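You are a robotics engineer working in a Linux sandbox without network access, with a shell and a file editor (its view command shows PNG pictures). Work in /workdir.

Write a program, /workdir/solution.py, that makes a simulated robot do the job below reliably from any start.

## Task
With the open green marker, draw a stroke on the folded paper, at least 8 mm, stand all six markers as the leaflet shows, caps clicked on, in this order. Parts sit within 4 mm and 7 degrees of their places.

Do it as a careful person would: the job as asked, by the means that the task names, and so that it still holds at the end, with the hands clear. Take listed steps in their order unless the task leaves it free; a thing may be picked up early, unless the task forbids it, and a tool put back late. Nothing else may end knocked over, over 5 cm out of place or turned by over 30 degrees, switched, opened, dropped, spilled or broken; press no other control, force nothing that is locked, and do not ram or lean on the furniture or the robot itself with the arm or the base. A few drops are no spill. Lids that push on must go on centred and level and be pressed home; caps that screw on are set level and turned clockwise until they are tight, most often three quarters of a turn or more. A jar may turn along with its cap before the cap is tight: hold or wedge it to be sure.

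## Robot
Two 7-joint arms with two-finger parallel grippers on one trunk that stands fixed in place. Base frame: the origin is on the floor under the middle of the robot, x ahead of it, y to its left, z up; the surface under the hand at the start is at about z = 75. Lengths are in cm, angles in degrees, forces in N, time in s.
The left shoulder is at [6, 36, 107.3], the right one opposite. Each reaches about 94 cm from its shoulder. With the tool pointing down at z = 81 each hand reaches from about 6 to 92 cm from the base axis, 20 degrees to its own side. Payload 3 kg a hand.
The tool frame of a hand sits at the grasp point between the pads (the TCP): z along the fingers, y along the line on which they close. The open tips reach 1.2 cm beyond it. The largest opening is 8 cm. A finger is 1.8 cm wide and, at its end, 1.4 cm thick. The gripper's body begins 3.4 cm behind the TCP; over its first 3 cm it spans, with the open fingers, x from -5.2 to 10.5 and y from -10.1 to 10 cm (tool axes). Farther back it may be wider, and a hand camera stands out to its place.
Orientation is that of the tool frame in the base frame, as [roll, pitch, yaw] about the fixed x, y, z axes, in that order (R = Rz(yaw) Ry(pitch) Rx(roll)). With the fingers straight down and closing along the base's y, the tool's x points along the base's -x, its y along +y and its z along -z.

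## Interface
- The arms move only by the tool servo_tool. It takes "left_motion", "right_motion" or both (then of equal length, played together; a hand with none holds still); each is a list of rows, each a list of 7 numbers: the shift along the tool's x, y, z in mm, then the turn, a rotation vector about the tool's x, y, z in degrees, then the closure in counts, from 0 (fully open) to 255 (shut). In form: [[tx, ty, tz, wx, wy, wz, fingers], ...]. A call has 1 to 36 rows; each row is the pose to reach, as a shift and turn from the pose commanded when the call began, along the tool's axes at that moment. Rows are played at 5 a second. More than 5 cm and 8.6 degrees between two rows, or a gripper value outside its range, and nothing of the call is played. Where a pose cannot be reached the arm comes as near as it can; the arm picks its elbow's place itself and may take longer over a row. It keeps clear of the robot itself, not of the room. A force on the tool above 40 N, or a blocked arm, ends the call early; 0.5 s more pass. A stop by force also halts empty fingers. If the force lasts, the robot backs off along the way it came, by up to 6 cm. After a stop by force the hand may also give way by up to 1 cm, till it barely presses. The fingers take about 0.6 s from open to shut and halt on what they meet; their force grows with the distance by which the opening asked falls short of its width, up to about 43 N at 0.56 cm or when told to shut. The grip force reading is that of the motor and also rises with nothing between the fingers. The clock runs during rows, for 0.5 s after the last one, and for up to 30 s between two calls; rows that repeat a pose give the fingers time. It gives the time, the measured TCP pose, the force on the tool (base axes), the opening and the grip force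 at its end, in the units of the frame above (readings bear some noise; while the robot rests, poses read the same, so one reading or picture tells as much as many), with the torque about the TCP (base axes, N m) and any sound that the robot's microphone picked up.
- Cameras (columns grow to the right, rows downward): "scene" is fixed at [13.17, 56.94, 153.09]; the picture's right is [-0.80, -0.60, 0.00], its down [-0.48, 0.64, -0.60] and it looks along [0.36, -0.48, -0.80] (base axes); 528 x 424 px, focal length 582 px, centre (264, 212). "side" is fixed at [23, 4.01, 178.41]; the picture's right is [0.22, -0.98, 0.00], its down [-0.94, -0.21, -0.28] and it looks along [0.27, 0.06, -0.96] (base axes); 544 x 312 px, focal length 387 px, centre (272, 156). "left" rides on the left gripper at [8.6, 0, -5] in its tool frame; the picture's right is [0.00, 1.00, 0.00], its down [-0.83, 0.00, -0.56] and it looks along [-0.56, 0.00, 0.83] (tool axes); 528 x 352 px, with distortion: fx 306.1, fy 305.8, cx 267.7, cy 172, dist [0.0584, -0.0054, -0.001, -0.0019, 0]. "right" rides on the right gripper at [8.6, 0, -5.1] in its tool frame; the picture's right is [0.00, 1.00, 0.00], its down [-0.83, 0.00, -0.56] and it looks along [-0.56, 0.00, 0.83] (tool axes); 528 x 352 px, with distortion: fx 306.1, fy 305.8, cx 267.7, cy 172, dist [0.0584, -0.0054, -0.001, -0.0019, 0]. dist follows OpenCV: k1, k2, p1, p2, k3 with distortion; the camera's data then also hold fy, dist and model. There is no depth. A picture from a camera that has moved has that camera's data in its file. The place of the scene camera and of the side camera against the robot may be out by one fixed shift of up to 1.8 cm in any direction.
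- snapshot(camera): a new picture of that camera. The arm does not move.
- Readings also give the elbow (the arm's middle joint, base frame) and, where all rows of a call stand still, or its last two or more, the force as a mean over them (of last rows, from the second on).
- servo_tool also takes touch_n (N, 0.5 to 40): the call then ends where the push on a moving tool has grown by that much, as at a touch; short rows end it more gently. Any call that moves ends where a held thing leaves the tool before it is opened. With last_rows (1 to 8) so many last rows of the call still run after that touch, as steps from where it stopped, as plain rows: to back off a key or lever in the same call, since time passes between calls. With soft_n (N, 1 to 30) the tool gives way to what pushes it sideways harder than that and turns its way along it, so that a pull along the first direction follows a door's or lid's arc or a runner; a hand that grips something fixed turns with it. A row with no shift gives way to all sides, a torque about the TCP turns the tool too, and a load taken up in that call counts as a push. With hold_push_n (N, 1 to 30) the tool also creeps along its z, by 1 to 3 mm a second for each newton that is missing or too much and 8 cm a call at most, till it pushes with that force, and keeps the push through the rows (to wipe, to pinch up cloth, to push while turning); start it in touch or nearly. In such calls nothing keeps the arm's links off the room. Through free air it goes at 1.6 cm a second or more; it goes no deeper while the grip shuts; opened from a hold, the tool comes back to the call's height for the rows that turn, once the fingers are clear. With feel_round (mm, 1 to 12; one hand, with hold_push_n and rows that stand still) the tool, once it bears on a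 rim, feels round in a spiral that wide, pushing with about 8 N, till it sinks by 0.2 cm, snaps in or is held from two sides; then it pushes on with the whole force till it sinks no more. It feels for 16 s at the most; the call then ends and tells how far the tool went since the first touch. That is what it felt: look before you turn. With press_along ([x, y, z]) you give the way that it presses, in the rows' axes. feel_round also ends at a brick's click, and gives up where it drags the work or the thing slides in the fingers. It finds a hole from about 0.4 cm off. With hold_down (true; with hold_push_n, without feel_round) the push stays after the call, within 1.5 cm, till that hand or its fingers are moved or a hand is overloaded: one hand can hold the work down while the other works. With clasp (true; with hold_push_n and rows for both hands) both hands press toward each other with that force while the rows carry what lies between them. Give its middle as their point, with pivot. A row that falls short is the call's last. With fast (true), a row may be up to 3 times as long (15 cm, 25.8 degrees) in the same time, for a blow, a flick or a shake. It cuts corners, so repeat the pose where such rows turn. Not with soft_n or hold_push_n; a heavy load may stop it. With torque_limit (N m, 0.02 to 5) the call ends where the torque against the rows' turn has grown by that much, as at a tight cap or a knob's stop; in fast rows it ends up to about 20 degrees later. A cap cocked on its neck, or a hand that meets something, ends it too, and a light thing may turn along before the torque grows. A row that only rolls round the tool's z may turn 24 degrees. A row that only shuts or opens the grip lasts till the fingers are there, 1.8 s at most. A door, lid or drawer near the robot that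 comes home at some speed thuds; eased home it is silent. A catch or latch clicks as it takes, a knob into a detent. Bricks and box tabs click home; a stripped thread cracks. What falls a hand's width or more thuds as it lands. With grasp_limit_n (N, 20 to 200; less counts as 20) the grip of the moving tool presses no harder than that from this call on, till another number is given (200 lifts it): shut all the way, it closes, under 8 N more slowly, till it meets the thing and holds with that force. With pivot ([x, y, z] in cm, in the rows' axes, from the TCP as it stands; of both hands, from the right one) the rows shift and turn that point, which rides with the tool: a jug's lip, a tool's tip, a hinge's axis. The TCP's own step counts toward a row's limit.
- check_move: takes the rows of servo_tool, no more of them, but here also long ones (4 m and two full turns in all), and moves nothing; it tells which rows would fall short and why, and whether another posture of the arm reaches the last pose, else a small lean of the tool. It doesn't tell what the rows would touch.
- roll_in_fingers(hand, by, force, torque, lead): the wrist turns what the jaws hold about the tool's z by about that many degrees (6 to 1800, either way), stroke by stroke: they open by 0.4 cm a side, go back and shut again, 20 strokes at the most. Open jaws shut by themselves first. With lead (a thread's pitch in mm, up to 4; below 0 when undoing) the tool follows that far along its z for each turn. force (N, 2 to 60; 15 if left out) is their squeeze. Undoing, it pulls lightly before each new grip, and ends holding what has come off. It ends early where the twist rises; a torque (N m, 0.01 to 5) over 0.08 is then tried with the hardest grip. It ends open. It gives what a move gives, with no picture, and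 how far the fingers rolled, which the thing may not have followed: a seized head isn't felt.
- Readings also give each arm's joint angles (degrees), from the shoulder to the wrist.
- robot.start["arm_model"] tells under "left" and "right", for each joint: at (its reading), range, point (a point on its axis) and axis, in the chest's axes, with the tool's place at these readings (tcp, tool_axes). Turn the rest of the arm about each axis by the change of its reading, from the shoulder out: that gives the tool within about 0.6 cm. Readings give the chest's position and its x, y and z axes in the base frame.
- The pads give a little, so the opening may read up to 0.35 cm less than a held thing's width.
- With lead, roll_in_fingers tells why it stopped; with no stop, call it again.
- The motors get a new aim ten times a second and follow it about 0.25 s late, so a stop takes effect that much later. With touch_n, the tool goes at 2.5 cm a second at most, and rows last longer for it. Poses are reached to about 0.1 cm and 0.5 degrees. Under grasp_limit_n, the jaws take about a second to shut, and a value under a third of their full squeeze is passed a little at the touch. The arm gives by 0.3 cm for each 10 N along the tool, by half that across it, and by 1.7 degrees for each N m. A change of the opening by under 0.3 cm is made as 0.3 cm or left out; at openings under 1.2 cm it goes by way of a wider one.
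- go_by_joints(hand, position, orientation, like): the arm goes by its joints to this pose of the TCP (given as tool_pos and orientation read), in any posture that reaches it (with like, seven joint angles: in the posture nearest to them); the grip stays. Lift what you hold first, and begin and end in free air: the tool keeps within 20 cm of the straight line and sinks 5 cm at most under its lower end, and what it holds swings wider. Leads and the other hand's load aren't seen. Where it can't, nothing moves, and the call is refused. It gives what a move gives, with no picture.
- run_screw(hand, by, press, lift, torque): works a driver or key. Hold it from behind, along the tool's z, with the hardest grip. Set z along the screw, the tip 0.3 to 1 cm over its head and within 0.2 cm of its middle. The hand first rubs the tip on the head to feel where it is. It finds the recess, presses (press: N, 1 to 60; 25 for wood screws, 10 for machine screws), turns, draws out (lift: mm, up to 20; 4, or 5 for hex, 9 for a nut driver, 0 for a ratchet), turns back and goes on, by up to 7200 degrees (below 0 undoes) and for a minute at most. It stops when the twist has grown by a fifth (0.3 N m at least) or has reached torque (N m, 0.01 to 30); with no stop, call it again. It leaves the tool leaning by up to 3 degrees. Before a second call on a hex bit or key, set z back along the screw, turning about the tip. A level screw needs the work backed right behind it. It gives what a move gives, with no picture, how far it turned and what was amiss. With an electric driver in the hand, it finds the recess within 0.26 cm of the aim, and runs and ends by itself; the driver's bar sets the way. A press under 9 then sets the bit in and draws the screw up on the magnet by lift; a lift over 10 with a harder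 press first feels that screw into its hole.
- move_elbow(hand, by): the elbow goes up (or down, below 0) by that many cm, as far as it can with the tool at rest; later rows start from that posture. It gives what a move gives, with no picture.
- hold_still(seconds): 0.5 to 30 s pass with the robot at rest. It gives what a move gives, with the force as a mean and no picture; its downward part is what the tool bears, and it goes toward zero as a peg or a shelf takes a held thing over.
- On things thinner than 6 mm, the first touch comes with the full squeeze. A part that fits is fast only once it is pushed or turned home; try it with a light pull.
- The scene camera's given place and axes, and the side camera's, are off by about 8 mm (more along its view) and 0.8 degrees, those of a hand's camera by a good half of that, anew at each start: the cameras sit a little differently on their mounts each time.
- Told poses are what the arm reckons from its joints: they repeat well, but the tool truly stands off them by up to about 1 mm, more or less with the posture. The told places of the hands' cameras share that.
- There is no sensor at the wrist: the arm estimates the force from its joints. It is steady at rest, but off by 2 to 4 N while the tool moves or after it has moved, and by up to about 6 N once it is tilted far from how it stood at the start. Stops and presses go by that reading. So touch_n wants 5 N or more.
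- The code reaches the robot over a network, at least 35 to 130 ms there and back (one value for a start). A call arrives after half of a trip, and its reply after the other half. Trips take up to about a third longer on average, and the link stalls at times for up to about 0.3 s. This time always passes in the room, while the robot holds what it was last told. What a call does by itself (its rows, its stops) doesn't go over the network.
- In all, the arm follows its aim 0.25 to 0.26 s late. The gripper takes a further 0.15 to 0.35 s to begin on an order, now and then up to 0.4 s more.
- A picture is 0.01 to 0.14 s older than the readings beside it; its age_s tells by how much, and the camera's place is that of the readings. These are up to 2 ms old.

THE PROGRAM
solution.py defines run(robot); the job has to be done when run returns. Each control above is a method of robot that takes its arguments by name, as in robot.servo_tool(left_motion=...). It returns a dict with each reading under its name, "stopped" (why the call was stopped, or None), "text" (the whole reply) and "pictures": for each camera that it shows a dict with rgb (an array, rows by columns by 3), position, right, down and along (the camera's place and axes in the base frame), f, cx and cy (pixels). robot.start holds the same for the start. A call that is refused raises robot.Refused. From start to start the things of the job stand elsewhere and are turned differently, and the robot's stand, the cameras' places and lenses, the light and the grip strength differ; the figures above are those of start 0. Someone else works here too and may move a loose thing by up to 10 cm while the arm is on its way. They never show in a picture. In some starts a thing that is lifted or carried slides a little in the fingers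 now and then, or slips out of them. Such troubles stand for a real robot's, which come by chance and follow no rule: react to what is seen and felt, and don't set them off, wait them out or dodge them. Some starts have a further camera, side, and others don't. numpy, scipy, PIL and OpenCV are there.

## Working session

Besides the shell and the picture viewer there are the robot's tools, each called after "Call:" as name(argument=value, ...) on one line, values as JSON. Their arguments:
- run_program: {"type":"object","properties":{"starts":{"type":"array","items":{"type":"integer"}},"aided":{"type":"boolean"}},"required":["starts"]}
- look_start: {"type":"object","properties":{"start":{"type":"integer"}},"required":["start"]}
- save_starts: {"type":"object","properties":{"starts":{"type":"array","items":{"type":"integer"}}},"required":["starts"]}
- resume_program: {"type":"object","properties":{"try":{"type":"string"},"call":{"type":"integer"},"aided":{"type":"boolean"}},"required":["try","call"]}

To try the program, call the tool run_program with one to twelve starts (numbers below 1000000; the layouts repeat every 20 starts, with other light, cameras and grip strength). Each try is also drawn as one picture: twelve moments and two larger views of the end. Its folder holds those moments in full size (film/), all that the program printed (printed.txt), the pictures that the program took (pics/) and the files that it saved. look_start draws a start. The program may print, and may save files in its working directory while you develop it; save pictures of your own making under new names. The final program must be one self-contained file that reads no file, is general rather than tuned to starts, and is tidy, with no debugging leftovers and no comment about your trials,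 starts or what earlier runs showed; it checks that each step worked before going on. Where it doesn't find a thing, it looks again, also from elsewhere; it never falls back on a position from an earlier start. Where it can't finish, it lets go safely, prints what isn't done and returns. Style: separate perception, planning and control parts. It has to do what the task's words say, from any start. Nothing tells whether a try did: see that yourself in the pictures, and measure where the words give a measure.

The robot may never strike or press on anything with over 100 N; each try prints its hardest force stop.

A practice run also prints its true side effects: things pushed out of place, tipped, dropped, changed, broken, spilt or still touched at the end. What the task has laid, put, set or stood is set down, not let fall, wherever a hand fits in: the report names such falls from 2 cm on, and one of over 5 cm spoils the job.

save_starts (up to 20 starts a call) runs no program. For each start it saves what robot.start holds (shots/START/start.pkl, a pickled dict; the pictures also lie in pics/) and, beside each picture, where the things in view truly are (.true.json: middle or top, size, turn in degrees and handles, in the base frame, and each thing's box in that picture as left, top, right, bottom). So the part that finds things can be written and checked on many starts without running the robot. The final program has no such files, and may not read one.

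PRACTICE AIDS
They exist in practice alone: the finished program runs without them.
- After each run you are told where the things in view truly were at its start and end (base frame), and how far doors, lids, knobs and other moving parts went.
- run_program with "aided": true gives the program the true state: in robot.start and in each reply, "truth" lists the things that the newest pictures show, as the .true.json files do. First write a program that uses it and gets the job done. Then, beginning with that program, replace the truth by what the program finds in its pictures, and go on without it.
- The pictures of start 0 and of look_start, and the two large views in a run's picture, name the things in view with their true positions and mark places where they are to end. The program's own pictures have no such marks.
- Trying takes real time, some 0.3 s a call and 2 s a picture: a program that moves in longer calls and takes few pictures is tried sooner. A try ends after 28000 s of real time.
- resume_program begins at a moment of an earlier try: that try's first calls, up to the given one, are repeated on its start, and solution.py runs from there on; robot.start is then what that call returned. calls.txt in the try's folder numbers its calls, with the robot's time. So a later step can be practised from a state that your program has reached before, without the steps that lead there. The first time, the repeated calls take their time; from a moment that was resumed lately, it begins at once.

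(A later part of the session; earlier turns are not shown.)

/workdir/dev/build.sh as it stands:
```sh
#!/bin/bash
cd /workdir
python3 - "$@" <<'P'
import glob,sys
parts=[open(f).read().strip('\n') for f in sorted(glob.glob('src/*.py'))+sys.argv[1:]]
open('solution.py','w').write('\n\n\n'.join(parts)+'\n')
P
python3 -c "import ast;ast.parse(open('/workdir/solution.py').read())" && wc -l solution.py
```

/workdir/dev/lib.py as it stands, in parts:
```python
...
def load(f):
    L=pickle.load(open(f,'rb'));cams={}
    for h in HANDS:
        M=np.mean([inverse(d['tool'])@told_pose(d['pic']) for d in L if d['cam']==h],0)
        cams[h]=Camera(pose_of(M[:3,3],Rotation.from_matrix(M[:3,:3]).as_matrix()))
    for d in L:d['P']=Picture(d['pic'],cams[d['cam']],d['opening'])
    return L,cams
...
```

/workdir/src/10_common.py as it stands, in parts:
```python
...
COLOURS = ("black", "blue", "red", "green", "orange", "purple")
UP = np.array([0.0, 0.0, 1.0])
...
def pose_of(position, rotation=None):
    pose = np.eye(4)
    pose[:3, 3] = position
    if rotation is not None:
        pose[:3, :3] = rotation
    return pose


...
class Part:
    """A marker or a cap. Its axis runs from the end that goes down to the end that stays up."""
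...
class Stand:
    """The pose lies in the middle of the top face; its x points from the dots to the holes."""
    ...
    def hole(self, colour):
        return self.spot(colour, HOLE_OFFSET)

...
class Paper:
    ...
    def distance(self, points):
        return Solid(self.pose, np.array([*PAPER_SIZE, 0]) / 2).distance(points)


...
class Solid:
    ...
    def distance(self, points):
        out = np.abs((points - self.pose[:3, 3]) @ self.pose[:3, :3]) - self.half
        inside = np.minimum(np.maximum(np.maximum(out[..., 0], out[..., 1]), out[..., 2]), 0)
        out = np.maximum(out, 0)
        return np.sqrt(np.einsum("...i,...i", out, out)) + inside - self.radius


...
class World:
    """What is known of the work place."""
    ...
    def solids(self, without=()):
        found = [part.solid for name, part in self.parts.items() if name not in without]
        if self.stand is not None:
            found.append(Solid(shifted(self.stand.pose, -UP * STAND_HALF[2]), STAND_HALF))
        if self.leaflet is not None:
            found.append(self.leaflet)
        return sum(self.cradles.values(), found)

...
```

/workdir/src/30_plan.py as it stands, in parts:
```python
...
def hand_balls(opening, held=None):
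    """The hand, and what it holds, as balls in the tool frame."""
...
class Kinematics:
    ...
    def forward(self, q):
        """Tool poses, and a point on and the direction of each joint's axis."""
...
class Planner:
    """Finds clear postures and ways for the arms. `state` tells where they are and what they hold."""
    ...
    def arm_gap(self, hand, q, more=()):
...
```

```bash
cd /workdir && cat src/50_job.py; cat dev/hook.py; cat dev/faults.py
```

```text
# ======================================================================================
# The job
# ======================================================================================

class Job:
    ORDER = ("green", "orange", "blue", "red", "black", "purple")
    TRIES = 4
    SHORTEST_STROKE = 1.1
    PROBES = ((0, 0), (-1, 0), (1, 0), (-2, 0), (-0.5, 1), (-0.5, -1), (0.5, 1.5), (0.5, -1.5))

    def __init__(self, robot):
        self.troubles = (Setback, robot.Refused, ValueError, LookupError, cv2.error)
        self.world = World()
        self.arms = Arms(robot)
        self.planner = Planner(robot.start, self.world, self.arms)
        self.handling = Handling(self.planner)
        self.mover = Mover(self.arms, self.planner)
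        self.observer = Observer(robot, self.mover, self.world)
        self.observer.loose = {c + " marker": ("capped" if c == "purple" else "open", c) for c in COLOURS}
        self.observer.loose.update({c + " cap": ("cap", c) for c in COLOURS if c != "purple"})
        self.clicked = {"purple"}

    # ---- Taking and laying down ----

    def holder(self):
        return next((hand for hand in HANDS if self.arms.held[hand] is not None), None)

    def fetch(self, name):
        """Gets a part into a hand so that it can go to its place, and returns that hand."""
        for _ in range(5):
            hand = self.holder()
            if hand is None:
                part = self.observer.find(name)
                choice = self.handling.direct(part) or self.handling.indirect(part)
                if choice is None:
                    self.make_room(part)
                    continue
                hand = choice[0]
                self.take(part, *choice)
            held = self.arms.held[hand]
            if held.name == name and is_deliverable(held) and self.handling.delivery(hand, held):
                return hand
            self.lay_down(hand)
        raise Setback("the %s could not be gripped the right way round" % name)

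    def come_over(self, part, hand, opening, poses):
        self.mover.withdraw(hand)
        self.arms.set_opening(hand, opening)
        if not self.mover.go(hand, poses[0], poses[1:]):
            self.handling.barred.append((hand, part.centre))
            self.handling.failed.append(poses[1])
            raise Setback("there is no way to the %s" % part.name)

    def make_room(self, part):
        """Pushes a part that cannot be gripped away from what is round it."""
        if not self.handling.is_place_free(part):
            raise Setback("the way to the place of the %s is blocked" % part.name)
        arms, shove = self.arms, self.handling.shove(part)
        if shove is None:
            raise Setback("there is no room to grip the %s" % part.name)
        hand, start, way, rest = shove
        self.come_over(part, hand, 0, [shifted(start, 3 * UP), start, shifted(start, way)])
        arms.creep(hand, start)
        arms.feel(hand, unit(way), norm(way), 1.2)
        self.world.parts[part.name] = rest
        arms.shift(hand, -0.5 * unit(way), 2.0)
        arms.shift(hand, 3 * UP, 3.0)
        self.clear_out(hand)

    def take(self, part, hand, grasp):
        arms, world = self.arms, self.world
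        self.come_over(part, hand, grasp.opening, [grasp.before, grasp.pose])
        seen, share = fit_part([self.observer.snap(hand)], part, near_to(part), world.solids([part.name]), 0.4)
        LOG("pre", part.name, seen.centre - part.centre, share)
        if share < 0.3 or norm(seen.centre - part.centre) > 0.4:
            raise Setback("the %s is no longer where it was" % part.name)
        self.handling.failed.append(grasp.pose)
        arms.creep(hand, grasp.pose)
        arms.set_opening(hand, 0)
        arms.settle()
        if abs(arms.opening(hand) + 0.15 - gripped_width(grasp.held)) > 0.45:
            arms.set_opening(hand, grasp.opening)
            raise Setback("the fingers missed the %s" % part.name)
        self.handling.failed.pop()
        arms.held[hand] = between_pads(part.moved(inverse(arms.pose(hand))))
        del world.parts[part.name]
        LOG("gripped", arms.held[hand], arms.opening(hand))
        arms.shift(hand, 2.5 * UP, 3.0)
        self.observer.check_hold(hand)

    def let_go(self, hand, opening):
        self.arms.set_opening(hand, opening)
        self.arms.settle()
        self.arms.held[hand] = None

    def clear_out(self, hand):
        self.mover.withdraw(hand)
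        if self.arms.held[hand] is None and self.arms.closure[hand] > 0:
            rise = self.planner.headroom(self.arms.pose(hand), hand_balls(FULL_OPENING))
            if rise:
                self.arms.shift(hand, rise * UP)
            self.arms.set_opening(hand, FULL_OPENING)

    def lay_down(self, hand):
        held, near = self.arms.held[hand], self.arms.pose(hand)[:3, 3]
        place = self.handling.better_place(hand, held, near) or next(self.handling.lay_downs(hand, held, near), None)
        if place is None or not self.mover.go(hand, shifted(place[0], 2.0 * UP), [place[0]]):
            raise Setback("there is no place to lay down the %s" % held.name)
        self.arms.feel(hand, -UP, self.arms.pose(hand)[2, 3] - place[0][2, 3], 1.0)
        self.let_go(hand, gripped_width(held) + 1.3)
        self.world.parts[held.name] = self.observer.laid[held.name] = place[1]
        self.arms.shift(hand, 4 * UP, 4.0)
        self.clear_out(hand)

    # ---- The stroke ----

    def draw(self, colour):
        """Pulls the leaning marker over the paper, each time a little lower, until a stroke shows."""
        arms, observer = self.arms, self.observer
        hand = self.fetch(colour + " marker")
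        self.mover.step_aside(hand, self.world.board[:3, 3])
        observer.find_paper(OTHER[hand])
        stroke = self.handling.stroke(hand, arms.held[hand])
        if stroke is None:
            self.lay_down(hand)
            raise Setback("there is no room to draw with the marker held like this")
        if not self.mover.go(hand, stroke.lookout(arms.held[hand]), [stroke.pose(arms.held[hand], 0.0)]):
            raise Setback("there is no way to the paper")
        picture, slid = observer.check_hold(hand)
        for depth in (0.08, 0.23, 0.38):
            if not is_paper(picture, self.world.paper, stroke.middle, observer.hiding()):
                raise Setback("the paper is no longer where it was")
            if slid:
                observer.measure_hold(hand)
                self.mover.park(OTHER[hand])
            self.pull_pen(hand, stroke, depth)
            picture, slid = observer.check_hold(hand)
            if stroke_length(picture, stroke.middle, colour, observer.hiding()) > self.SHORTEST_STROKE:
                return
        raise Setback("the marker left no stroke")

    def pull_pen(self, hand, stroke, depth):
        arms, pen = self.arms, self.arms.held[hand]
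        if self.planner.hand_gap(stroke.pose(pen, -depth), hand_balls(2 * RADIUS))[0] < 0:
            raise Setback("the marker has slid in the fingers")
        arms.creep(hand, stroke.pose(pen, PEN_LIFT))
        arms.creep(hand, stroke.pose(pen, 1.0))
        arms.feel(hand, -UP, 1 + depth, 0.8)
        LOG("pen", stroke.slope, pen.moved(arms.pose(hand)).top, arms.force(hand))
        arms.feel(hand, -stroke.way, STROKE_LENGTH, 1.0)
        arms.shift(hand, PEN_LIFT * UP, 3.0)
        arms.creep(hand, stroke.lookout(pen))

    # ---- Bringing a part into its place ----

    def bring(self, hand):
        """Holds the part in front of its place and measures both; looks for the stand if it is not there."""
        arms, observer = self.arms, self.observer
        pictures = self.present(hand)
        if not observer.see_place(arms.held[hand], pictures):
            self.mover.step_aside(hand, self.world.stand.pose[:3, 3])
            observer.measure_stand(OTHER[hand])
            pictures = self.present(hand)
            observer.see_place(arms.held[hand], pictures)
        held = arms.held[hand]
        if held.kind == "cap" and hollowness(pictures[0], held.moved(pictures[0].tool)) < -0.7:
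            arms.held[hand] = replace(held, axis=-held.axis)
            raise Setback("the %s is upside down" % held.name)

    def present(self, hand):
        delivery = self.handling.delivery(hand, self.arms.held[hand])
        if delivery is None or not self.mover.go(hand, delivery.before, [delivery.over, delivery.seated]):
            raise Setback("there is no way to the stand")
        return self.observer.measure_hold(hand)

    def set_in(self, hand, spare):
        """Lowers the part until it is `spare` over its seat; where it is held up, tries a little aside."""
        arms = self.arms
        for _ in range(3):
            self.bring(hand)
            goal, depth = seat_of(arms.held[hand], self.world)
            over = shifted(tool_placing(arms.held[hand], goal, arms.pose(hand)[:3, :3]), (depth + HOVER) * goal.axis)
            arms.shift(hand, max(0, over[2, 3] - arms.pose(hand)[2, 3]) * UP)
            arms.move_exactly(hand, over, 5.0)
            if not self.observer.check_hold(hand)[1]:
                break
        for aside in 0.17 * np.array(self.PROBES) @ np.eye(2, 3):
            if any(aside):
                arms.move_exactly(hand, shifted(over, aside), 2.0)
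            short = arms.feel(hand, -goal.axis, depth + HOVER - spare, 1.0)
            LOG("in", aside, short, arms.held[hand].moved(arms.pose(hand)).foot - goal.foot, arms.force(hand))
            if short < 0.5 and not arms.is_empty(hand):
                return goal
            arms.move(hand, shifted(over, aside), 3.0)
            if self.observer.check_hold(hand)[1]:
                break
        raise Setback("the %s did not go into its place" % goal.name)

    def leave(self, hand, marker):
        """Lets go of a marker or of its cap, and sees whether it stands."""
        self.let_go(hand, RELEASE_OPENING)
        self.world.parts[marker.name] = marker
        self.arms.step(hand, pose_of([0, 0, -6]), 4.0)
        self.clear_out(hand)
        return self.observer.see_standing(marker, [self.observer.snap(hand)]) or self.observer.confirm_standing(marker)

    def dropped_in(self, name, marker):
        """Whether a part that slipped from the fingers over its place has dropped into it."""
        spot, known = self.observer.lost.get(name), dict(self.world.parts)
        if spot is None or name in known or self.holder() or norm((spot - marker.centre)[:2]) > 4:
            return False
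        self.world.parts[marker.name] = marker
        seen = self.observer.confirm_standing(marker)
        if not seen:
            self.world.parts = known
        return seen

    def stand_marker(self, colour):
        name, observer = colour + " marker", self.observer
        if not self.dropped_in(name, seat_of(Part(*observer.loose[name], np.zeros(3), UP), self.world)[0]):
            hand = self.fetch(name)
            if not self.leave(hand, self.set_in(hand, 0.0)):
                observer.lost[name] = self.world.parts.pop(name).foot
                raise Setback("the %s does not stand" % name)
        del observer.loose[name]

    def put_cap(self, colour):
        name, world = colour + " cap", self.world
        if name in self.observer.loose and not self.dropped_in(name, with_cap(world.parts[colour + " marker"])):
            hand = self.fetch(name)
            clicks = self.arms.clicks
            goal = self.set_in(hand, 0.2)
            clicked = self.arms.clicks > clicks or self.arms.press(hand, -goal.axis)
            LOG("pressed", clicked, self.arms.held[hand].moved(self.arms.pose(hand)).foot - goal.foot, self.arms.force(hand))
            bare = world.parts[colour + " marker"]
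            if not self.leave(hand, with_cap(bare)):
                world.parts[bare.name], self.observer.lost[name] = bare, bare.foot
                raise Setback("the %s is not on its marker" % name)
            if clicked:
                self.clicked.add(colour)
        self.observer.loose.pop(name, None)
        if colour not in self.clicked:
            self.press_home(world.parts[colour + " marker"])

    def press_home(self, marker):
        """Presses on a cap that has not clicked yet, from above with shut fingers."""
        arms, hand = self.arms, nearer_hand(marker.centre)
        arms.set_opening(hand, 0)
        poses = [pose_of(marker.top + (FINGER_REACH + 1.5) * UP, tool_rotation(self.world.stand.yaw + yaw)) for yaw in (0, 90, -90)]
        if not any(self.mover.go(hand, pose) and arms.move_exactly(hand, pose) for pose in poses):
            raise Setback("there is no way to the %s" % marker.name)
        clicks = arms.clicks
        arms.feel(hand, -UP, 1.4, 1.0)
        if arms.clicks == clicks and not arms.press(hand, -UP):
            raise Setback("the cap of the %s did not click" % marker.name)
        self.clicked.add(marker.colour)
        self.clear_out(hand)

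    # ---- The whole ----

    def attempt(self, step, *what):
        for _ in range(self.TRIES):
            try:
                self.recover()
                step(*what)
                return True
            except self.troubles as trouble:
                print("Setback:", trouble)
        return False

    def recover(self):
        """Notes what has slipped out of the fingers, and brings the hands into free air."""
        arms = self.arms
        if self.holder():
            arms.settle(1.0)
        for hand in HANDS:
            if arms.held[hand] is not None and arms.is_empty(hand):
                self.observer.lost[arms.held[hand].name] = np.array([*arms.pose(hand)[:2, 3], self.world.floor + RADIUS])
                arms.held[hand] = None
            self.clear_out(hand)

    def each(self, step, colours):
        """Takes a step for each colour, those that fail once more at the end. Returns those left."""
        for _ in range(2):
            colours = [colour for colour in colours if not self.attempt(step, colour)]
        return colours

    def verify(self, colour):
        if not self.observer.confirm_standing(self.world.parts[colour + " marker"]):
            raise Setback("the %s marker is not seen standing capped" % colour)

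    def work(self):
        """Does the job in its order and returns what is not done."""
        if not self.attempt(self.observer.survey) or self.each(self.draw, ["green"]):
            return ["the stroke", "the markers", "the caps"]
        lying = self.each(self.stand_marker, self.ORDER)
        bare = lying + self.each(self.put_cap, [colour for colour in self.ORDER if colour not in lying])
        lying += [colour for colour in COLOURS if colour not in bare and not self.attempt(self.verify, colour)]
        return ["the %s marker" % colour for colour in lying] + ["the %s cap" % colour for colour in bare]

    def rest(self):
        if self.holder():
            self.lay_down(self.holder())
        for hand in HANDS:
            self.mover.park(hand)


def run(robot):
    job = Job(robot)
    undone = job.work()
    job.attempt(job.rest)
    print("Not done: " + ", ".join(undone) if undone else "The stroke is drawn and all six markers stand capped.")
import pickle,traceback,time,sys
np.set_printoptions(precision=2,suppress=True,linewidth=200)
_S=dict(t=0,n=0,truth={},pics=[],f=None,job=None)
def _fmt(a):
    if isinstance(a,Part):return '<%s %s %s>'%(a.name,a.centre,a.axis.round(3).tolist())
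    if isinstance(a,(float,np.floating)):return '%.2f'%a
    if isinstance(a,(tuple,list)):return '('+' '.join(map(_fmt,a))+')'
    if isinstance(a,Grasp):return 'G(%s open %.1f cost %.1f)'%(_fmt(a.held),a.opening,a.cost)
    return str(a)
def LOG(*a):
    _S['f'].write('%4d %6.1f p%d '%(_S['n'],_S['t'],len(_S['pics'])-1)+' '.join(map(_fmt,a))+'\n');_S['f'].flush()
def _true(name):
    for n,t in _S['truth'].items():
        if n.endswith(name):return t
class _R:
    def __init__(s,r):s._r=r;s.start=r.start;s.Refused=r.Refused
    def __getattr__(s,k):
        def call(**kw):
            _S['n']+=1
            try:r=getattr(s._r,k)(**kw)
            except s.Refused as e:LOG('REFUSED',k,e);raise
            _S['t']=r.get('t',_S['t'])
            for t in r.get('truth',[]):t['n']=_S['n'];_S['truth'][t['name']]=t
            extra=[l for l in r['text'].split('\n') if l.strip() and not l.startswith(('stops so far','left_','right_','t:','chest','left joints allow','right joints allow'))]
            if k!='snapshot' and (r.get('stopped') or extra):LOG('  ..',k,'|'.join(extra)[:200] or r.get('stopped'))
            return r
        return call
def _wrap(cls,name,after=None,before=None):
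    f=getattr(cls,name)
    def g(self,*a,**k):
        if before:before(self,*a)
        try:r=f(self,*a,**k)
        except Setback as e:
            if not hasattr(e,'seen'):e.seen=1;LOG('SETBACK',name,e)
            raise
        if after:after(self,r,*a)
        return r
    setattr(cls,name,g)
def _snap(self,P,hand):
    _S['pics'].append(dict(n=_S['n'],cam=hand,pic=dict(rgb=P.rgb.astype('uint8'),position=P.told[:3,3],right=P.told[:3,0],down=P.told[:3,1],along=P.told[:3,2],f=P.focal[0],fy=P.focal[1],cx=P.middle[0],cy=P.middle[1],dist=P.lens),
      opening=P.opening,tool=self.arms.pose(hand),truth={k:v for k,v in _S['truth'].items()},name='/'.join(x.name for x in traceback.extract_stack()[:-2] if x.name not in('g','run','<module>','main','<listcomp>','<genexpr>'))[-60:],
      held=self.arms.held[hand] and dict(vars(self.arms.held[hand])),parts={n:dict(vars(p)) for n,p in self.world.parts.items()},stand=self.world.stand and self.world.stand.pose,floor=self.world.floor,leaflet=self.world.leaflet and dict(vars(self.world.leaflet)),board=self.world.board,paper=self.world.paper and dict(vars(self.world.paper)),cradles={n:[dict(vars(x)) for x in c] for n,c in self.world.cradles.items()},joints={h:self.arms.joints(h) for h in HANDS}))
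def _cmp(p):
    t=_true(p.name)
    if not t:return ''
    return 'err %s tilt %.1f/%s yaw %.0f/%s%s'%(p.centre-t['centre'],angle_between(p.axis,UP),t['tilt'],heading(p.axis),t['yaw']+90,'' if _S['n']-t['n']<2 else ' (old)')
_wrap(Observer,'snap',_snap)
_wrap(Observer,'inspect',lambda s,r,g,o:LOG('inspect',g,'->',r,r and _cmp(r)))
_wrap(Observer,'calibrate',lambda s,r,h:LOG('calibrate',h,bool(r),s.world.stand.pose[:3,3],s.world.stand.yaw,s.cameras[h].fix[:3,3],s.cameras[h].cast))
def _hold(s,r,h,*a):
    p=s.arms.held[h];LOG('hold',p.name,p.centre,'lean %.1f side %.1f'%(np.degrees(np.arctan2(-p.axis[2],p.axis[0])),np.degrees(p.axis[1])),'w',s.arms.opening(h),_cmp(p.moved(r[0].tool)))
_wrap(Observer,'check_hold',_hold)
_wrap(Observer,'measure_hold',_hold)
_wrap(Observer,'see_standing',lambda s,r,m,p:LOG('standing',r,s.world.parts.get(m.name),_true(m.name) and _true(m.name)['centre']))
_wrap(Arms,'shift',lambda s,r,h,*a:sys._getframe(2).f_code.co_name=='press' and LOG('   F',s.force(h),s.pose(h)[:3,3]))
for _n in('find','find_paper','find_stand'):_wrap(Observer,_n,None,lambda s,*a,_n=_n:LOG('>',_n,*a))
for _n in [k for k in vars(Job) if callable(getattr(Job,k)) and k in('make_room','take','lay_down','draw','stand_marker','put_cap','press_home','bring','insert','check_caps')]:_wrap(Job,_n,None,lambda s,*a,_n=_n:LOG('>',_n,*a))
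_wrap(Job,'__init__',lambda s,r,*a:_S.update(job=s))
def _fn(name,show):
    f=globals()[name]
    def g(*a,**k):
        r=f(*a,**k);LOG('   ',name,show(r));return r
    globals()[name]=g
for _n in('fit_held','fit_loose','fit_standing'):_fn(_n,lambda r:r[1])
for _n in('hollowness','is_paper','stroke_length','stand_change'):_fn(_n,lambda r:r)
_run=run
def run(robot):
    _S['f']=open('debug.txt','w');t0=time.time()
    for t in robot.start.get('truth',[]):t['n']=0;_S['truth'][t['name']]=t
    try:_run(_R(robot))
    except Exception:LOG(traceback.format_exc());print(traceback.format_exc()[-250:])
    LOG('end real',time.time()-t0)
    pickle.dump(dict(start={k:v for k,v in robot.start.items() if k!='pictures'},pics=_S['pics'],cams={h:dict(vars(c)) for h,c in _S['job'].observer.cameras.items()}),open('log2.pkl','wb'))
_F=dict(rng=None,drops=0,stand=None,brings=0,paper=0,part=0)
def _finit(s,r,robot):
    g=_F['rng']=np.random.default_rng(int(abs(robot.start['left_tool_pos'][0])*1000));_F['stand']=int(g.integers(1,12))
_wrap(Job,'__init__',_finit)
def _drop(s,r,hand,*a):
    if r and s.held[hand] is not None and _F['drops']<2 and _F['rng'].random()<(.17 if s.held[hand].kind=='cap' else .04):
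        _F['drops']+=1;LOG('FAULT drop',s.held[hand].moved(s.pose(hand)))
        s.robot.servo_tool(**{hand+'_motion':[[0]*6+[100]]*6});s.note(s.robot.servo_tool(**{hand+'_motion':[[0]*6+[255]]*2}))
        raise Setback('fault')
_wrap(Arms,'swing_to',_drop)
def _off(lo,hi):return level(_F['rng'].uniform(0,360))*_F['rng'].uniform(lo,hi)
def _fstand(s,*a):
    _F['brings']+=1
    if _F['brings']==_F['stand']:o=_off(2,7);LOG('FAULT stand',o);s.observer.move_stand(nudged(s.world.stand,[*o,_F['rng'].uniform(-6,6)]))
_wrap(Job,'bring',None,_fstand)
def _fpaper(s,r,h):
    if not _F['paper']:_F["paper"]=1;o=level(_F["rng"].uniform(-70,70))*_F["rng"].uniform(2,9);LOG('FAULT paper',o);s.world.paper=replace(s.world.paper,pose=shifted(s.world.paper.pose,o))
_wrap(Observer,'find_paper',_fpaper)
_find=Observer.find
def _ffind(s,name):
    p=_find(s,name)
    if _F['part']<1 and _F['rng'].random()<.15:_F['part']+=1;o=_off(.5,4);LOG('FAULT part',name,o);p=s.world.parts[name]=p.moved(pose_of(o))
    return p
Observer.find=_ffind
def _fslide(s,r,part,hand,*a):
    g=_F['rng'];h=s.arms.held[hand]
    if g.random()<.3:
        w=(g.uniform(-.6,.6),g.uniform(-25,25)) if h.kind=='cap' else (g.uniform(-2.5,2.5),g.uniform(-15,15))
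        LOG('FAULT slide',h.name,w);s.arms.held[hand]=slipped(h,*w)
_wrap(Job,'take',_fslide)
```

```bash
cd /workdir && ls runs/021_start105; sed -n 505,545p runs/021_start105/calls.txt | cut -c1-220; cat runs/021_start105/printed.txt | tail -20 | cut -c1-250
```

```text
calls.txt
debug.txt
film.png
printed.txt
solution.py
505 782.7 s snapshot
506 785.0 s go_by_joints
507 786.7 s go_by_joints
508 787.7 s hold_still
509 787.8 s snapshot
510 791.4 s go_by_joints
511 792.4 s hold_still
512 792.5 s snapshot
513 796.2 s go_by_joints
514 797.3 s hold_still
515 797.3 s snapshot
516 802.0 s go_by_joints
517 803.1 s hold_still
518 803.1 s snapshot
519 807.3 s go_by_joints
520 809.5 s go_by_joints
521 810.5 s hold_still
522 810.6 s snapshot
523 813.8 s servo_tool
524 815.6 s go_by_joints
525 816.6 s hold_still
526 816.6 s snapshot
527 820.1 s servo_tool
528 821.4 s servo_tool
529 822.5 s hold_still
530 824.4 s servo_tool
531 825.5 s hold_still
532 825.5 s snapshot
533 831.2 s go_by_joints
534 832.3 s hold_still
535 832.3 s snapshot
536 835.5 s go_by_joints
537 836.5 s hold_still
538 836.6 s snapshot
539 839.9 s go_by_joints
540 842.3 s go_by_joints
541 845.4 s go_by_joints
542 846.5 s hold_still
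543 846.5 s snapshot
544 848.4 s go_by_joints
545 849.4 s hold_still
Setback: the green marker is no longer where it was
Setback: the paper is no longer where it was
Setback: fault
Setback: fault
The stroke is drawn and all six markers stand capped.
```

```bash
cd /workdir && awk '$1>=490 && $1<=560' runs/021_start105/debug.txt | cut -c1-230
```

```text
 490  759.1 p109     fit_held 1.00
 490  759.1 p109   own <green cap [0.05 0.03 0.62] [-0.007, -0.002, -1.0]> 0.01 False
 490  759.1 p109 hold green cap [0.05 0.03 0.63] lean 90.4 side -0.1 w 1.62 err [-0.16  0.06  0.04] tilt 0.4/1 yaw 156/30.0
 491  763.7 p109 in [0. 0. 0.] 0.03 [-0.02  0.01  0.19] [ 0.  -0.4  0.8]
 492  765.1 p109    F [-0.3 -0.3  3.7] [68.61 -1.03 90.66]
 493  766.5 p109    F [-0.2  0.1  6. ] [68.62 -0.98 90.66]
 494  767.8 p109    F [-0.3  0.1  9.1] [68.62 -0.98 90.65]
 495  769.2 p109    F [-0.5 -0.1 11.7] [68.67 -0.94 90.64]
 496  770.5 p109    F [-0.2 -0.1 14.7] [68.73 -0.94 90.62]
 497  771.9 p109    F [-0.4  0.  17.7] [68.78 -0.91 90.6 ]
 498  773.3 p109   .. servo_tool heard: snap
 498  773.3 p109    F [-1.6 -0.2 21. ] [68.75 -0.94 90.53]
 499  775.0 p109    F [ 0.3 -0.3  1.2] [68.59 -1.03 90.59]
 499  775.0 p109 pressed True [-0.01  0.04  0.1 ] [ 0.3 -0.3  1.2]
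 505  782.6 p110     fit_standing 0.82
 505  782.6 p110 standing True <green marker [68.53 -1.11 84.33] [-0.005, 0.001, 1.0]> (68.60 -1.20 84.00)
 505  782.6 p110 > put_cap orange
 505  782.6 p110 > find orange cap
 509  787.7 p111     stand_change [-0.06 -0.01  0.    0.05]
 515  797.3 p113     fit_loose 0.99
 522  810.5 p115     hollowness 0.00
 522  810.5 p115     hollowness 0.00
 522  810.5 p115     hollowness 0.00
 522  810.5 p115     hollowness 6.21
 522  810.5 p115     hollowness 1.50
 522  810.5 p115 inspect <orange cap [ 62.23 -28.97  76.54] [-0.648, 0.762, 0.002]> -> <orange cap [ 62.25 -28.96  76.77] [-0.642, 0.766, -0.002]> err [-0.05  0.04  0.07] tilt 90.1/90 yaw 130/130.0
 522  810.5 p115 > take <orange cap [ 62.25 -28.96  76.77] [-0.642, 0.766, -0.002]> right G(<orange cap [-0.05  0.    0.58] [0.996, -0.0, -0.087]> open 3.3 cost 0.1)
 526  816.6 p116 pre orange cap [-0.02  0.04  0.01] 0.95
 529  822.5 p116 gripped <orange cap [-0.04 -0.    0.6 ] [0.996, -0.0, -0.087]> 1.54
 532  825.5 p117     fit_held 0.75
 532  825.5 p117   own <orange cap [-0.03  0.03  0.59] [0.996, 0.0, -0.087]> 0.03 False
 532  825.5 p117 hold orange cap [-0.04 -0.    0.6 ] lean 5.0 side -0.0 w 1.54 err [-0.1   0.07  0.03] tilt 90.1/90 yaw 130/130.0
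 532  825.5 p117 FAULT slide orange cap (0.17 16.78)
 532  825.5 p117 > bring right
 535  832.3 p118     fit_held 0.46
 535  832.3 p118   own <orange cap [0.62 0.07 0.41] [0.929, 0.002, -0.37]> 0.12 False
 535  832.3 p118 hold orange cap [0.29 0.   0.53] lean 21.8 side 0.0 w 1.54 err [-0.06  0.08  0.31] tilt 0.4/17 yaw -93/-81.0
 538  836.5 p119     fit_held 0.92
 538  836.5 p119   side <orange cap [ 0.03 -0.    0.72] [0.994, -0.0, -0.106]>
 538  836.5 p119     fit_held 0.66
 538  836.5 p119 hold orange cap [0.03 0.03 0.57] lean 6.1 side 0.0 w 1.54 err [-0.11  0.05  0.05] tilt 15.7/17 yaw -2/-80.0
 538  836.5 p119     stand_change None
 538  836.5 p119     fit_standing 0.16
 538  836.5 p119 standing False <orange marker [68.58 -5.72 84.02] [-0.001, -0.007, 1.0]> (67.90 -2.70 84.00)
 540  842.3 p119 > find_stand left
 549  853.0 p122     stand_change [-0.01  0.    0.   -0.07]
 553  859.5 p123     fit_held 0.76
 553  859.5 p123   own <orange cap [0.02 0.03 0.57] [0.994, -0.0, -0.106]> 0.01 False
 553  859.5 p123 hold orange cap [0.03 0.03 0.57] lean 6.1 side 0.0 w 1.54 err [-0.18  0.1   0.05] tilt 0.7/1 yaw -126/-82.0
 556  863.9 p124     fit_held 0.92
 556  863.9 p124   side <orange cap [-0.04  0.03  0.72] [0.997, -0.0, -0.079]>
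 556  863.9 p124     fit_held 0.79
 556  863.9 p124 hold orange cap [-0.01  0.03  0.56] lean 4.6 side -0.0 w 1.54 err [-0.2   0.1  -0.09] tilt 1.2/1 yaw -27/-82.0
 556  863.9 p124     stand_change [-0.12  0.08 -0.01  0.27]
 556  863.9 p124     fit_standing 0.97
 556  863.9 p124 standing True <orange marker [67.82 -2.63 83.87] [-0.004, 0.003, 1.0]> (67.90 -2.70 84.00)
 556  863.9 p124     hollowness 1.50
```

```bash
cd /workdir && cp -r src /tmp/src_021 && cat > solution.py <<'E'
def run(robot):
    r = robot.snapshot(camera="scene")
    for t in r.get("truth", []):
        if "stand" in t["name"] or "board" in t["name"]:
            print(t["name"], t.get("centre"), t.get("yaw"))
    for h in ("left", "right"):
        print(h, robot.start.get(h + "_tool_pos"), robot.start.get(h + "_orientation"))
E
```

```text
(no output)
```

Call:
resume_program(try="021_start105", call=531, aided=true)

```text
start 105: the program ran to its end; ended at 826 s after 1 calls; force stops 0; side effects: tm orange cap is still touched; picture: runs/022_start105/film.png
truly, at the start (base frame, cm): open green marker middle [52.4, 22.0, 77.5], turned -90.0 degrees; folded paper middle [52.0, 1.1, 76.0], its own corners [[45.7, 4.7, 75.9], [45.7, -2.4, 76.1], [58.1, -2.7, 76.1], [58.1, 5.0, 75.9]], 40% lying open; open black marker middle [52.4, 27.5, 77.5], turned -90.0 degrees; open blue marker middle [52.4, -31.0, 77.5], turned -90.0 degrees; open red marker middle [52.4, -25.5, 77.5], turned -90.0 degrees; open orange marker middle [52.4, 33.0, 77.5], turned -90.0 degrees; capped purple marker middle [52.7, -20.0, 77.5], turned -90.0 degrees; loose black cap middle [67.3, -18.2, 76.7], turned 1.0 degrees; loose blue cap middle [67.0, 30.5, 77.6], turned -90.0 degrees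; loose red cap middle [71.2, 24.1, 76.7], turned -72.0 degrees; loose green cap middle [67.0, -25.5, 77.6], turned -90.0 degrees; loose orange cap middle [62.3, -29.1, 76.7], turned 40.0 degrees; marker stand middle [68.0, 1.0, 78.0], turned -90.0 degrees; trying board middle [59.0, 1.0, 76.3], turned -90.0 degrees; small whiteboard middle [78.5, 55.0, 75.4], turned -87.0 degrees
truly, at the end (base frame, cm): open green marker middle [68.6, -1.2, 84.0], turned -90.0 degrees; folded paper middle [52.0, 1.1, 76.0], its own corners [[45.7, 4.7, 75.9], [45.7, -2.4, 76.1], [58.1, -2.7, 76.1], [58.0, 5.0, 75.9]], 40% lying open; open black marker middle [68.6, 12.3, 84.0], turned -90.0 degrees; open blue marker middle [68.5, 7.8, 84.0], turned -90.0 degrees; open red marker middle [68.7, 3.3, 84.0], turned -90.0 degrees; open orange marker middle [68.6, -5.7, 84.0], turned -90.0 degrees; capped purple marker middle [68.6, -10.2, 84.3], turned -90.0 degrees; loose black cap middle [67.3, -18.2, 76.7], turned 1.0 degrees; loose blue cap middle [67.0, 30.5, 77.6], turned -90.0 degrees; loose red cap middle [71.2, 24.1, 76.7], turned -72.0 degrees; loose green cap middle [68.6, -1.2, 89.9], turned -60.0 degrees; loose orange cap middle [62.4, -29.0, 79.2], turned 40.0 degrees; trying board middle [59.0, 1.0, 76.3], turned -90.0 degrees; marker stand middle [68.0, 1.0, 78.0], turned -90.0 degrees
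truly, parts that move: plus key slides from 0 (shut) to 2 (open) mm: -0 at the start, -0 to -0 on the way, -0 at the end
trying board [59.0, 1.0, 76.3] -90.0
marker stand [68.0, 1.0, 78.0] -90.0
left [38.0, 44.02, 107.96] [-179.8, 0.0, -179.9]
right [62.25, -28.87, 79.85] [-180.0, 5.1, 129.9]
```

Call:
resume_program(try="021_start105", call=534, aided=true)

```text
start 105: the program ran to its end; ended at 832 s after 1 calls; force stops 0; side effects: tm orange cap is still touched; picture: runs/023_start105/film.png
truly, at the start (base frame, cm): open green marker middle [52.4, 22.0, 77.5], turned -90.0 degrees; folded paper middle [52.0, 1.1, 76.0], its own corners [[45.7, 4.7, 75.9], [45.7, -2.4, 76.1], [58.1, -2.7, 76.1], [58.1, 5.0, 75.9]], 40% lying open; open black marker middle [52.4, 27.5, 77.5], turned -90.0 degrees; open blue marker middle [52.4, -31.0, 77.5], turned -90.0 degrees; open red marker middle [52.4, -25.5, 77.5], turned -90.0 degrees; open orange marker middle [52.4, 33.0, 77.5], turned -90.0 degrees; capped purple marker middle [52.7, -20.0, 77.5], turned -90.0 degrees; loose black cap middle [67.3, -18.2, 76.7], turned 1.0 degrees; loose blue cap middle [67.0, 30.5, 77.6], turned -90.0 degrees; loose red cap middle [71.2, 24.1, 76.7], turned -72.0 degrees; loose green cap middle [67.0, -25.5, 77.6], turned -90.0 degrees; loose orange cap middle [62.3, -29.1, 76.7], turned 40.0 degrees; marker stand middle [68.0, 1.0, 78.0], turned -90.0 degrees; trying board middle [59.0, 1.0, 76.3], turned -90.0 degrees; small whiteboard middle [78.5, 55.0, 75.4], turned -87.0 degrees
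truly, at the end (base frame, cm): open green marker middle [68.0, 1.7, 84.0], turned -91.0 degrees; folded paper middle [52.0, 1.1, 76.0], its own corners [[45.7, 4.7, 75.9], [45.7, -2.4, 76.1], [58.1, -2.7, 76.1], [58.0, 5.0, 75.9]], 40% lying open; open black marker middle [68.3, 15.2, 84.0], turned -92.0 degrees; open blue marker middle [68.2, 10.7, 84.0], turned -92.0 degrees; open red marker middle [68.1, 6.2, 84.0], turned -91.0 degrees; open orange marker middle [67.9, -2.8, 84.0], turned -91.0 degrees; capped purple marker middle [67.8, -7.3, 84.3], turned -91.0 degrees; loose black cap middle [67.3, -18.2, 76.7], turned 1.0 degrees; loose blue cap middle [67.0, 30.5, 77.6], turned -90.0 degrees; loose red cap middle [71.2, 24.1, 76.7], turned -72.0 degrees; loose green cap middle [68.0, 1.7, 89.9], turned -61.0 degrees; loose orange cap middle [60.3, -5.9, 96.5], turned -169.0 degrees; trying board middle [59.0, 1.0, 76.3], turned -90.0 degrees; marker stand middle [67.4, 4.0, 78.0], turned -91.0 degrees; marker stand leaflet middle [93.1, 11.6, 88.3], turned -88.0 degrees
trying board [59.0, 1.0, 76.3] -90.0
marker stand [67.4, 4.0, 78.0] -91.0
marker stand leaflet [93.1, 11.6, 88.3] -88.0
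left [38.0, 44.02, 107.96] [-179.8, 0.0, -179.9]
right [59.57, -5.8, 96.78] [-179.3, -68.2, -0.9]
```

```bash
cd /workdir && cat > solution.py <<'E'
import pickle
def run(robot):
    r = robot.hold_still(seconds=0.5)
    print(r["right_joint angles"], r["right_tool_pos"], r["right_orientation"], r["right_elbow"])
    pickle.dump({k: v for k, v in {**robot.start, **r}.items() if k != "pictures"}, open("state.pkl", "wb"))
    robot.snapshot(camera="scene")
E
```

```text
(no output)
```

Call:
resume_program(try="021_start105", call=534, aided=true)

```text
start 105: the program ran to its end; ended at 833 s after 2 calls; force stops 0; side effects: tm orange cap is still touched; picture: runs/024_start105/film.png
truly, at the start (base frame, cm): open green marker middle [52.4, 22.0, 77.5], turned -90.0 degrees; folded paper middle [52.0, 1.1, 76.0], its own corners [[45.7, 4.7, 75.9], [45.7, -2.4, 76.1], [58.1, -2.7, 76.1], [58.1, 5.0, 75.9]], 40% lying open; open black marker middle [52.4, 27.5, 77.5], turned -90.0 degrees; open blue marker middle [52.4, -31.0, 77.5], turned -90.0 degrees; open red marker middle [52.4, -25.5, 77.5], turned -90.0 degrees; open orange marker middle [52.4, 33.0, 77.5], turned -90.0 degrees; capped purple marker middle [52.7, -20.0, 77.5], turned -90.0 degrees; loose black cap middle [67.3, -18.2, 76.7], turned 1.0 degrees; loose blue cap middle [67.0, 30.5, 77.6], turned -90.0 degrees; loose red cap middle [71.2, 24.1, 76.7], turned -72.0 degrees; loose green cap middle [67.0, -25.5, 77.6], turned -90.0 degrees; loose orange cap middle [62.3, -29.1, 76.7], turned 40.0 degrees; marker stand middle [68.0, 1.0, 78.0], turned -90.0 degrees; trying board middle [59.0, 1.0, 76.3], turned -90.0 degrees; small whiteboard middle [78.5,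 55.0, 75.4], turned -87.0 degrees
truly, at the end (base frame, cm): open green marker middle [68.0, 1.8, 84.0], turned -91.0 degrees; folded paper middle [52.0, 1.1, 76.0], its own corners [[45.7, 4.7, 75.9], [45.7, -2.4, 76.1], [58.1, -2.7, 76.1], [58.0, 5.0, 75.9]], 40% lying open; open black marker middle [68.3, 15.3, 84.0], turned -92.0 degrees; open blue marker middle [68.2, 10.8, 84.0], turned -92.0 degrees; open red marker middle [68.1, 6.2, 84.0], turned -91.0 degrees; open orange marker middle [67.9, -2.7, 84.0], turned -91.0 degrees; capped purple marker middle [67.8, -7.2, 84.3], turned -91.0 degrees; loose black cap middle [67.3, -18.2, 76.7], turned 1.0 degrees; loose blue cap middle [67.0, 30.5, 77.6], turned -90.0 degrees; loose red cap middle [71.2, 24.1, 76.7], turned -72.0 degrees; loose green cap middle [68.0, 1.8, 89.9], turned -61.0 degrees; loose orange cap middle [60.3, -5.8, 96.5], turned -171.0 degrees; trying board middle [59.0, 1.0, 76.3], turned -90.0 degrees; marker stand middle [67.4, 4.0, 78.0], turned -91.0 degrees; marker stand leaflet middle [93.1, 11.6, 88.3], turned -88.0 degrees
[31.0, 12.4, 3.6, 129.5, -125.2, 40.8, -33.2] [59.63, -5.73, 96.74] [-179.3, -68.2, -1.0] [18.5, -27.9, 136.39]
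```

Call:
resume_program(try="021_start105", call=531, aided=true)

```text
start 105: the program ran to its end; ended at 827 s after 2 calls; force stops 0; side effects: tm orange cap is still touched; picture: runs/025_start105/film.png
truly, at the start (base frame, cm): open green marker middle [52.4, 22.0, 77.5], turned -90.0 degrees; folded paper middle [52.0, 1.1, 76.0], its own corners [[45.7, 4.7, 75.9], [45.7, -2.4, 76.1], [58.1, -2.7, 76.1], [58.1, 5.0, 75.9]], 40% lying open; open black marker middle [52.4, 27.5, 77.5], turned -90.0 degrees; open blue marker middle [52.4, -31.0, 77.5], turned -90.0 degrees; open red marker middle [52.4, -25.5, 77.5], turned -90.0 degrees; open orange marker middle [52.4, 33.0, 77.5], turned -90.0 degrees; capped purple marker middle [52.7, -20.0, 77.5], turned -90.0 degrees; loose black cap middle [67.3, -18.2, 76.7], turned 1.0 degrees; loose blue cap middle [67.0, 30.5, 77.6], turned -90.0 degrees; loose red cap middle [71.2, 24.1, 76.7], turned -72.0 degrees; loose green cap middle [67.0, -25.5, 77.6], turned -90.0 degrees; loose orange cap middle [62.3, -29.1, 76.7], turned 40.0 degrees; marker stand middle [68.0, 1.0, 78.0], turned -90.0 degrees; trying board middle [59.0, 1.0, 76.3], turned -90.0 degrees; small whiteboard middle [78.5, 55.0, 75.4], turned -87.0 degrees
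truly, at the end (base frame, cm): open green marker middle [68.6, -1.2, 84.0], turned -90.0 degrees; folded paper middle [52.0, 1.1, 76.0], its own corners [[45.7, 4.7, 75.9], [45.7, -2.4, 76.1], [58.1, -2.7, 76.1], [58.0, 5.0, 75.9]], 40% lying open; open black marker middle [68.6, 12.3, 84.0], turned -90.0 degrees; open blue marker middle [68.5, 7.8, 84.0], turned -90.0 degrees; open red marker middle [68.7, 3.3, 84.0], turned -90.0 degrees; open orange marker middle [68.6, -5.7, 84.0], turned -90.0 degrees; capped purple marker middle [68.6, -10.2, 84.3], turned -90.0 degrees; loose black cap middle [67.3, -18.2, 76.7], turned 1.0 degrees; loose blue cap middle [67.0, 30.5, 77.6], turned -90.0 degrees; loose red cap middle [71.2, 24.1, 76.7], turned -72.0 degrees; loose green cap middle [68.6, -1.2, 89.9], turned -60.0 degrees; loose orange cap middle [62.4, -29.0, 79.2], turned 40.0 degrees; trying board middle [59.0, 1.0, 76.3], turned -90.0 degrees; marker stand middle [68.0, 1.0, 78.0], turned -90.0 degrees
[26.5, 30.6, -17.4, 124.5, 10.4, 24.0, 52.3] [62.25, -28.87, 79.85] [-180.0, 5.1, 129.9] [27.6, -28.0, 130.49]
```

```bash
cd /workdir && cat dev/lib.py | head -30; dev/build.sh dev/hook.py; cat > /tmp/t30.py <<'E'
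import sys,pickle
sys.path.insert(0,'/workdir')
from solution import *
st=pickle.load(open('/workdir/shots/5/start.pkl','rb'))
a=pickle.load(open('/workdir/runs/025_start105/state.pkl','rb'));b=pickle.load(open('/workdir/runs/024_start105/state.pkl','rb'))
print([k for k in a])
w=World(floor=76.0)
w.stand=Stand(pose_of([68,1,80.1]),COLOURS)
for c in COLOURS:
    h=w.stand.hole(c);k='capped' if c in('green','purple') else 'open'
    w.parts[c+' marker']=Part(k,c,np.array([h[0],h[1],84.3 if k=='capped' else 84.0]),UP)
P=Planner(a if 'arm_model' in a else st,w,None)
q=np.linspace(a['right_joint angles'],b['right_joint angles'],21)
T=P.arms['right'].forward(q)[0]
shape=hand_balls(1.54,Part('cap','orange',np.array([0,0,.6]),np.array([1.,0,0])))
for t,qq in zip(T,q):
    c=shape[:,:3]@t[:3,:3].T+t[:3,3]
    g=[(s.distance(c)-shape[:,3]).min() for s in w.solids()]
    print(t[:3,3].round(1),t[:3,2].round(2),'hand gap %.1f'%min(g),'arm gap %.1f'%P.arm_gap('right',qq[None])[0])
for s in(a,b):print([(t['name'],t['centre']) for t in s.get('truth',[]) if 'stand' in t['name']], s['right_wrist_force'])
E
python3 /tmp/t30.py
```

```text
import glob,pickle,sys,time
from PIL import Image
for _f in sorted(glob.glob('/workdir/src/*.py')): exec(compile(open(_f).read(),_f,'exec'))
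np.set_printoptions(precision=2,suppress=True,linewidth=200)
def load(f):
    L=pickle.load(open(f,'rb'));cams={}
    for h in HANDS:
        M=np.mean([inverse(d['tool'])@told_pose(d['pic']) for d in L if d['cam']==h],0)
        cams[h]=Camera(pose_of(M[:3,3],Rotation.from_matrix(M[:3,:3]).as_matrix()))
    for d in L:d['P']=Picture(d['pic'],cams[d['cam']],d['opening'])
    return L,cams
def cal(L,cams,v=0):
    S={}
    for h in HANDS:
        st=spot_stand([d for d in L if d['cam']==h][0]['P'],80.1)
        ds=[d for d in L if d['cam']==h and d['name'][:3] in('cal','ove')]
        s=[(d['P'],sight_dots(d['P'],st,slack=1.8)) for d in ds]
        cams[h].fix,st,e=calibrate(st,[x for x in s if len(x[1])>=3]);cams[h].cast=colour_cast([d['P'] for d in ds],st)
        n=[len(x[1]) for x in s]
        s=[(d['P'],sight_dots(d['P'],st)) for d in ds]
        cams[h].fix,st,e=calibrate(st,[x for x in s if len(x[1])>=3]);S[h]=st
        if v:print(h,st.order==COLOURS,''.join(map(str,n)),''.join(str(len(x[1])) for x in s),'err %.3f'%e,st.pose[:3,3]-L[0]['truth']['marker stand']['centre']-[0,0,2.1],round(st.yaw,2),cams[h].fix[:3,3],Rotation.from_matrix(cams[h].fix[:3,:3]).as_rotvec(degrees=True),cams[h].cast)
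    return S
def tparts(T):
    o={}
    for n,t in T.items():
        w=n.split()
        if w[0] in('open','capped','loose'):
            p=Part({'loose':'cap'}.get(w[0],w[0]),w[1],np.array(t['centre']),level(t['yaw']+90) if t['tilt']>45 else UP);o[p.name]=p
    return o
2387 solution.py
['stopped', 'text', 't', 'left_tool_pos', 'left_orientation', 'left_wrist_force', 'left_mean force', 'left_wrist_torque', 'left_gripper_width', 'left_grip_force', 'left_joint angles', 'left_elbow', 'right_tool_pos', 'right_orientation', 'right_wrist_force', 'right_mean force', 'right_wrist_torque', 'right_gripper_width', 'right_grip_force', 'right_joint angles', 'right_elbow', 'chest position', 'chest axes', 'truth', 'arm_model']
[ 62.2 -28.9  79.9] [ 0.06 -0.07 -1.  ] hand gap 7.9 arm gap 13.9
[ 61.9 -27.6  80.3] [ 0.05 -0.1  -0.99] hand gap 5.6 arm gap 14.5
[ 61.5 -26.3  80.7] [ 0.06 -0.14 -0.99] hand gap 3.8 arm gap 15.2
[ 61.1 -25.1  81.2] [ 0.07 -0.18 -0.98] hand gap 3.3 arm gap 16.0
[ 60.7 -24.   81.7] [ 0.09 -0.22 -0.97] hand gap 3.0 arm gap 16.9
[ 60.4 -23.   82.2] [ 0.12 -0.25 -0.96] hand gap 4.3 arm gap 16.9
[ 60.2 -22.   82.8] [ 0.16 -0.29 -0.94] hand gap 6.0 arm gap 16.9
[ 59.9 -21.1  83.4] [ 0.2  -0.32 -0.93] hand gap 6.6 arm gap 17.1
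[ 59.8 -20.2  84.1] [ 0.25 -0.35 -0.9 ] hand gap 6.5 arm gap 17.3
[ 59.7 -19.3  84.8] [ 0.31 -0.37 -0.88] hand gap 6.0 arm gap 17.0
[ 59.6 -18.4  85.6] [ 0.37 -0.38 -0.85] hand gap 6.0 arm gap 17.0
[ 59.6 -17.4  86.5] [ 0.43 -0.38 -0.82] hand gap 5.3 arm gap 17.1
[ 59.7 -16.4  87.4] [ 0.5  -0.38 -0.78] hand gap 3.8 arm gap 17.6
[ 59.8 -15.4  88.3] [ 0.57 -0.36 -0.74] hand gap 3.8 arm gap 18.2
[ 59.9 -14.3  89.4] [ 0.63 -0.34 -0.69] hand gap 5.4 arm gap 19.1
[ 60.  -13.1  90.5] [ 0.7  -0.31 -0.65] hand gap 5.9 arm gap 20.1
[ 60.  -11.8  91.6] [ 0.76 -0.26 -0.6 ] hand gap 5.6 arm gap 21.4
[ 60.1 -10.5  92.9] [ 0.81 -0.21 -0.54] hand gap 6.1 arm gap 22.2
[60.  -9.  94.1] [ 0.86 -0.15 -0.49] hand gap 6.9 arm gap 23.0
[59.9 -7.4 95.5] [ 0.9  -0.08 -0.43] hand gap 7.9 arm gap 24.2
[59.7 -5.7 96.8] [ 0.93 -0.   -0.37] hand gap 8.6 arm gap 25.0
[('marker stand', [68.0, 1.0, 78.0])] [-0.6, 0.6, 0.1]
[('marker stand', [67.4, 4.0, 78.0]), ('marker stand leaflet', [93.1, 11.6, 88.3])] [-2.8, 1.8, -0.3]
```

```bash
cd /workdir && cat > solution.py <<'E'
def run(robot):
    def show(tag):
        r = robot.snapshot(camera="scene")
        print(tag, [t["centre"] for t in r.get("truth", []) if t["name"] == "marker stand"])
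    r = robot.servo_tool(right_motion=[[0, 0, -20 * k, 0, 0, 0, 255] for k in range(1, 12)])
    show(r["right_tool_pos"])
    r = robot.go_by_joints(hand="right", position=[59.6, -5.7, 112], orientation=[-179.3, -68.2, -1.0], like=[31.0, 12.4, 3.6, 129.5, -125.2, 40.8, -33.2])
    robot.hold_still(seconds=1)
    show(r["right_tool_pos"])
    r = robot.go_by_joints(hand="right", position=[59.6, -5.7, 96.8], orientation=[-179.3, -68.2, -1.0], like=[31.0, 12.4, 3.6, 129.5, -125.2, 40.8, -33.2])
    robot.hold_still(seconds=1)
    show(r["right_tool_pos"])
E
```

```text
(no output)
```

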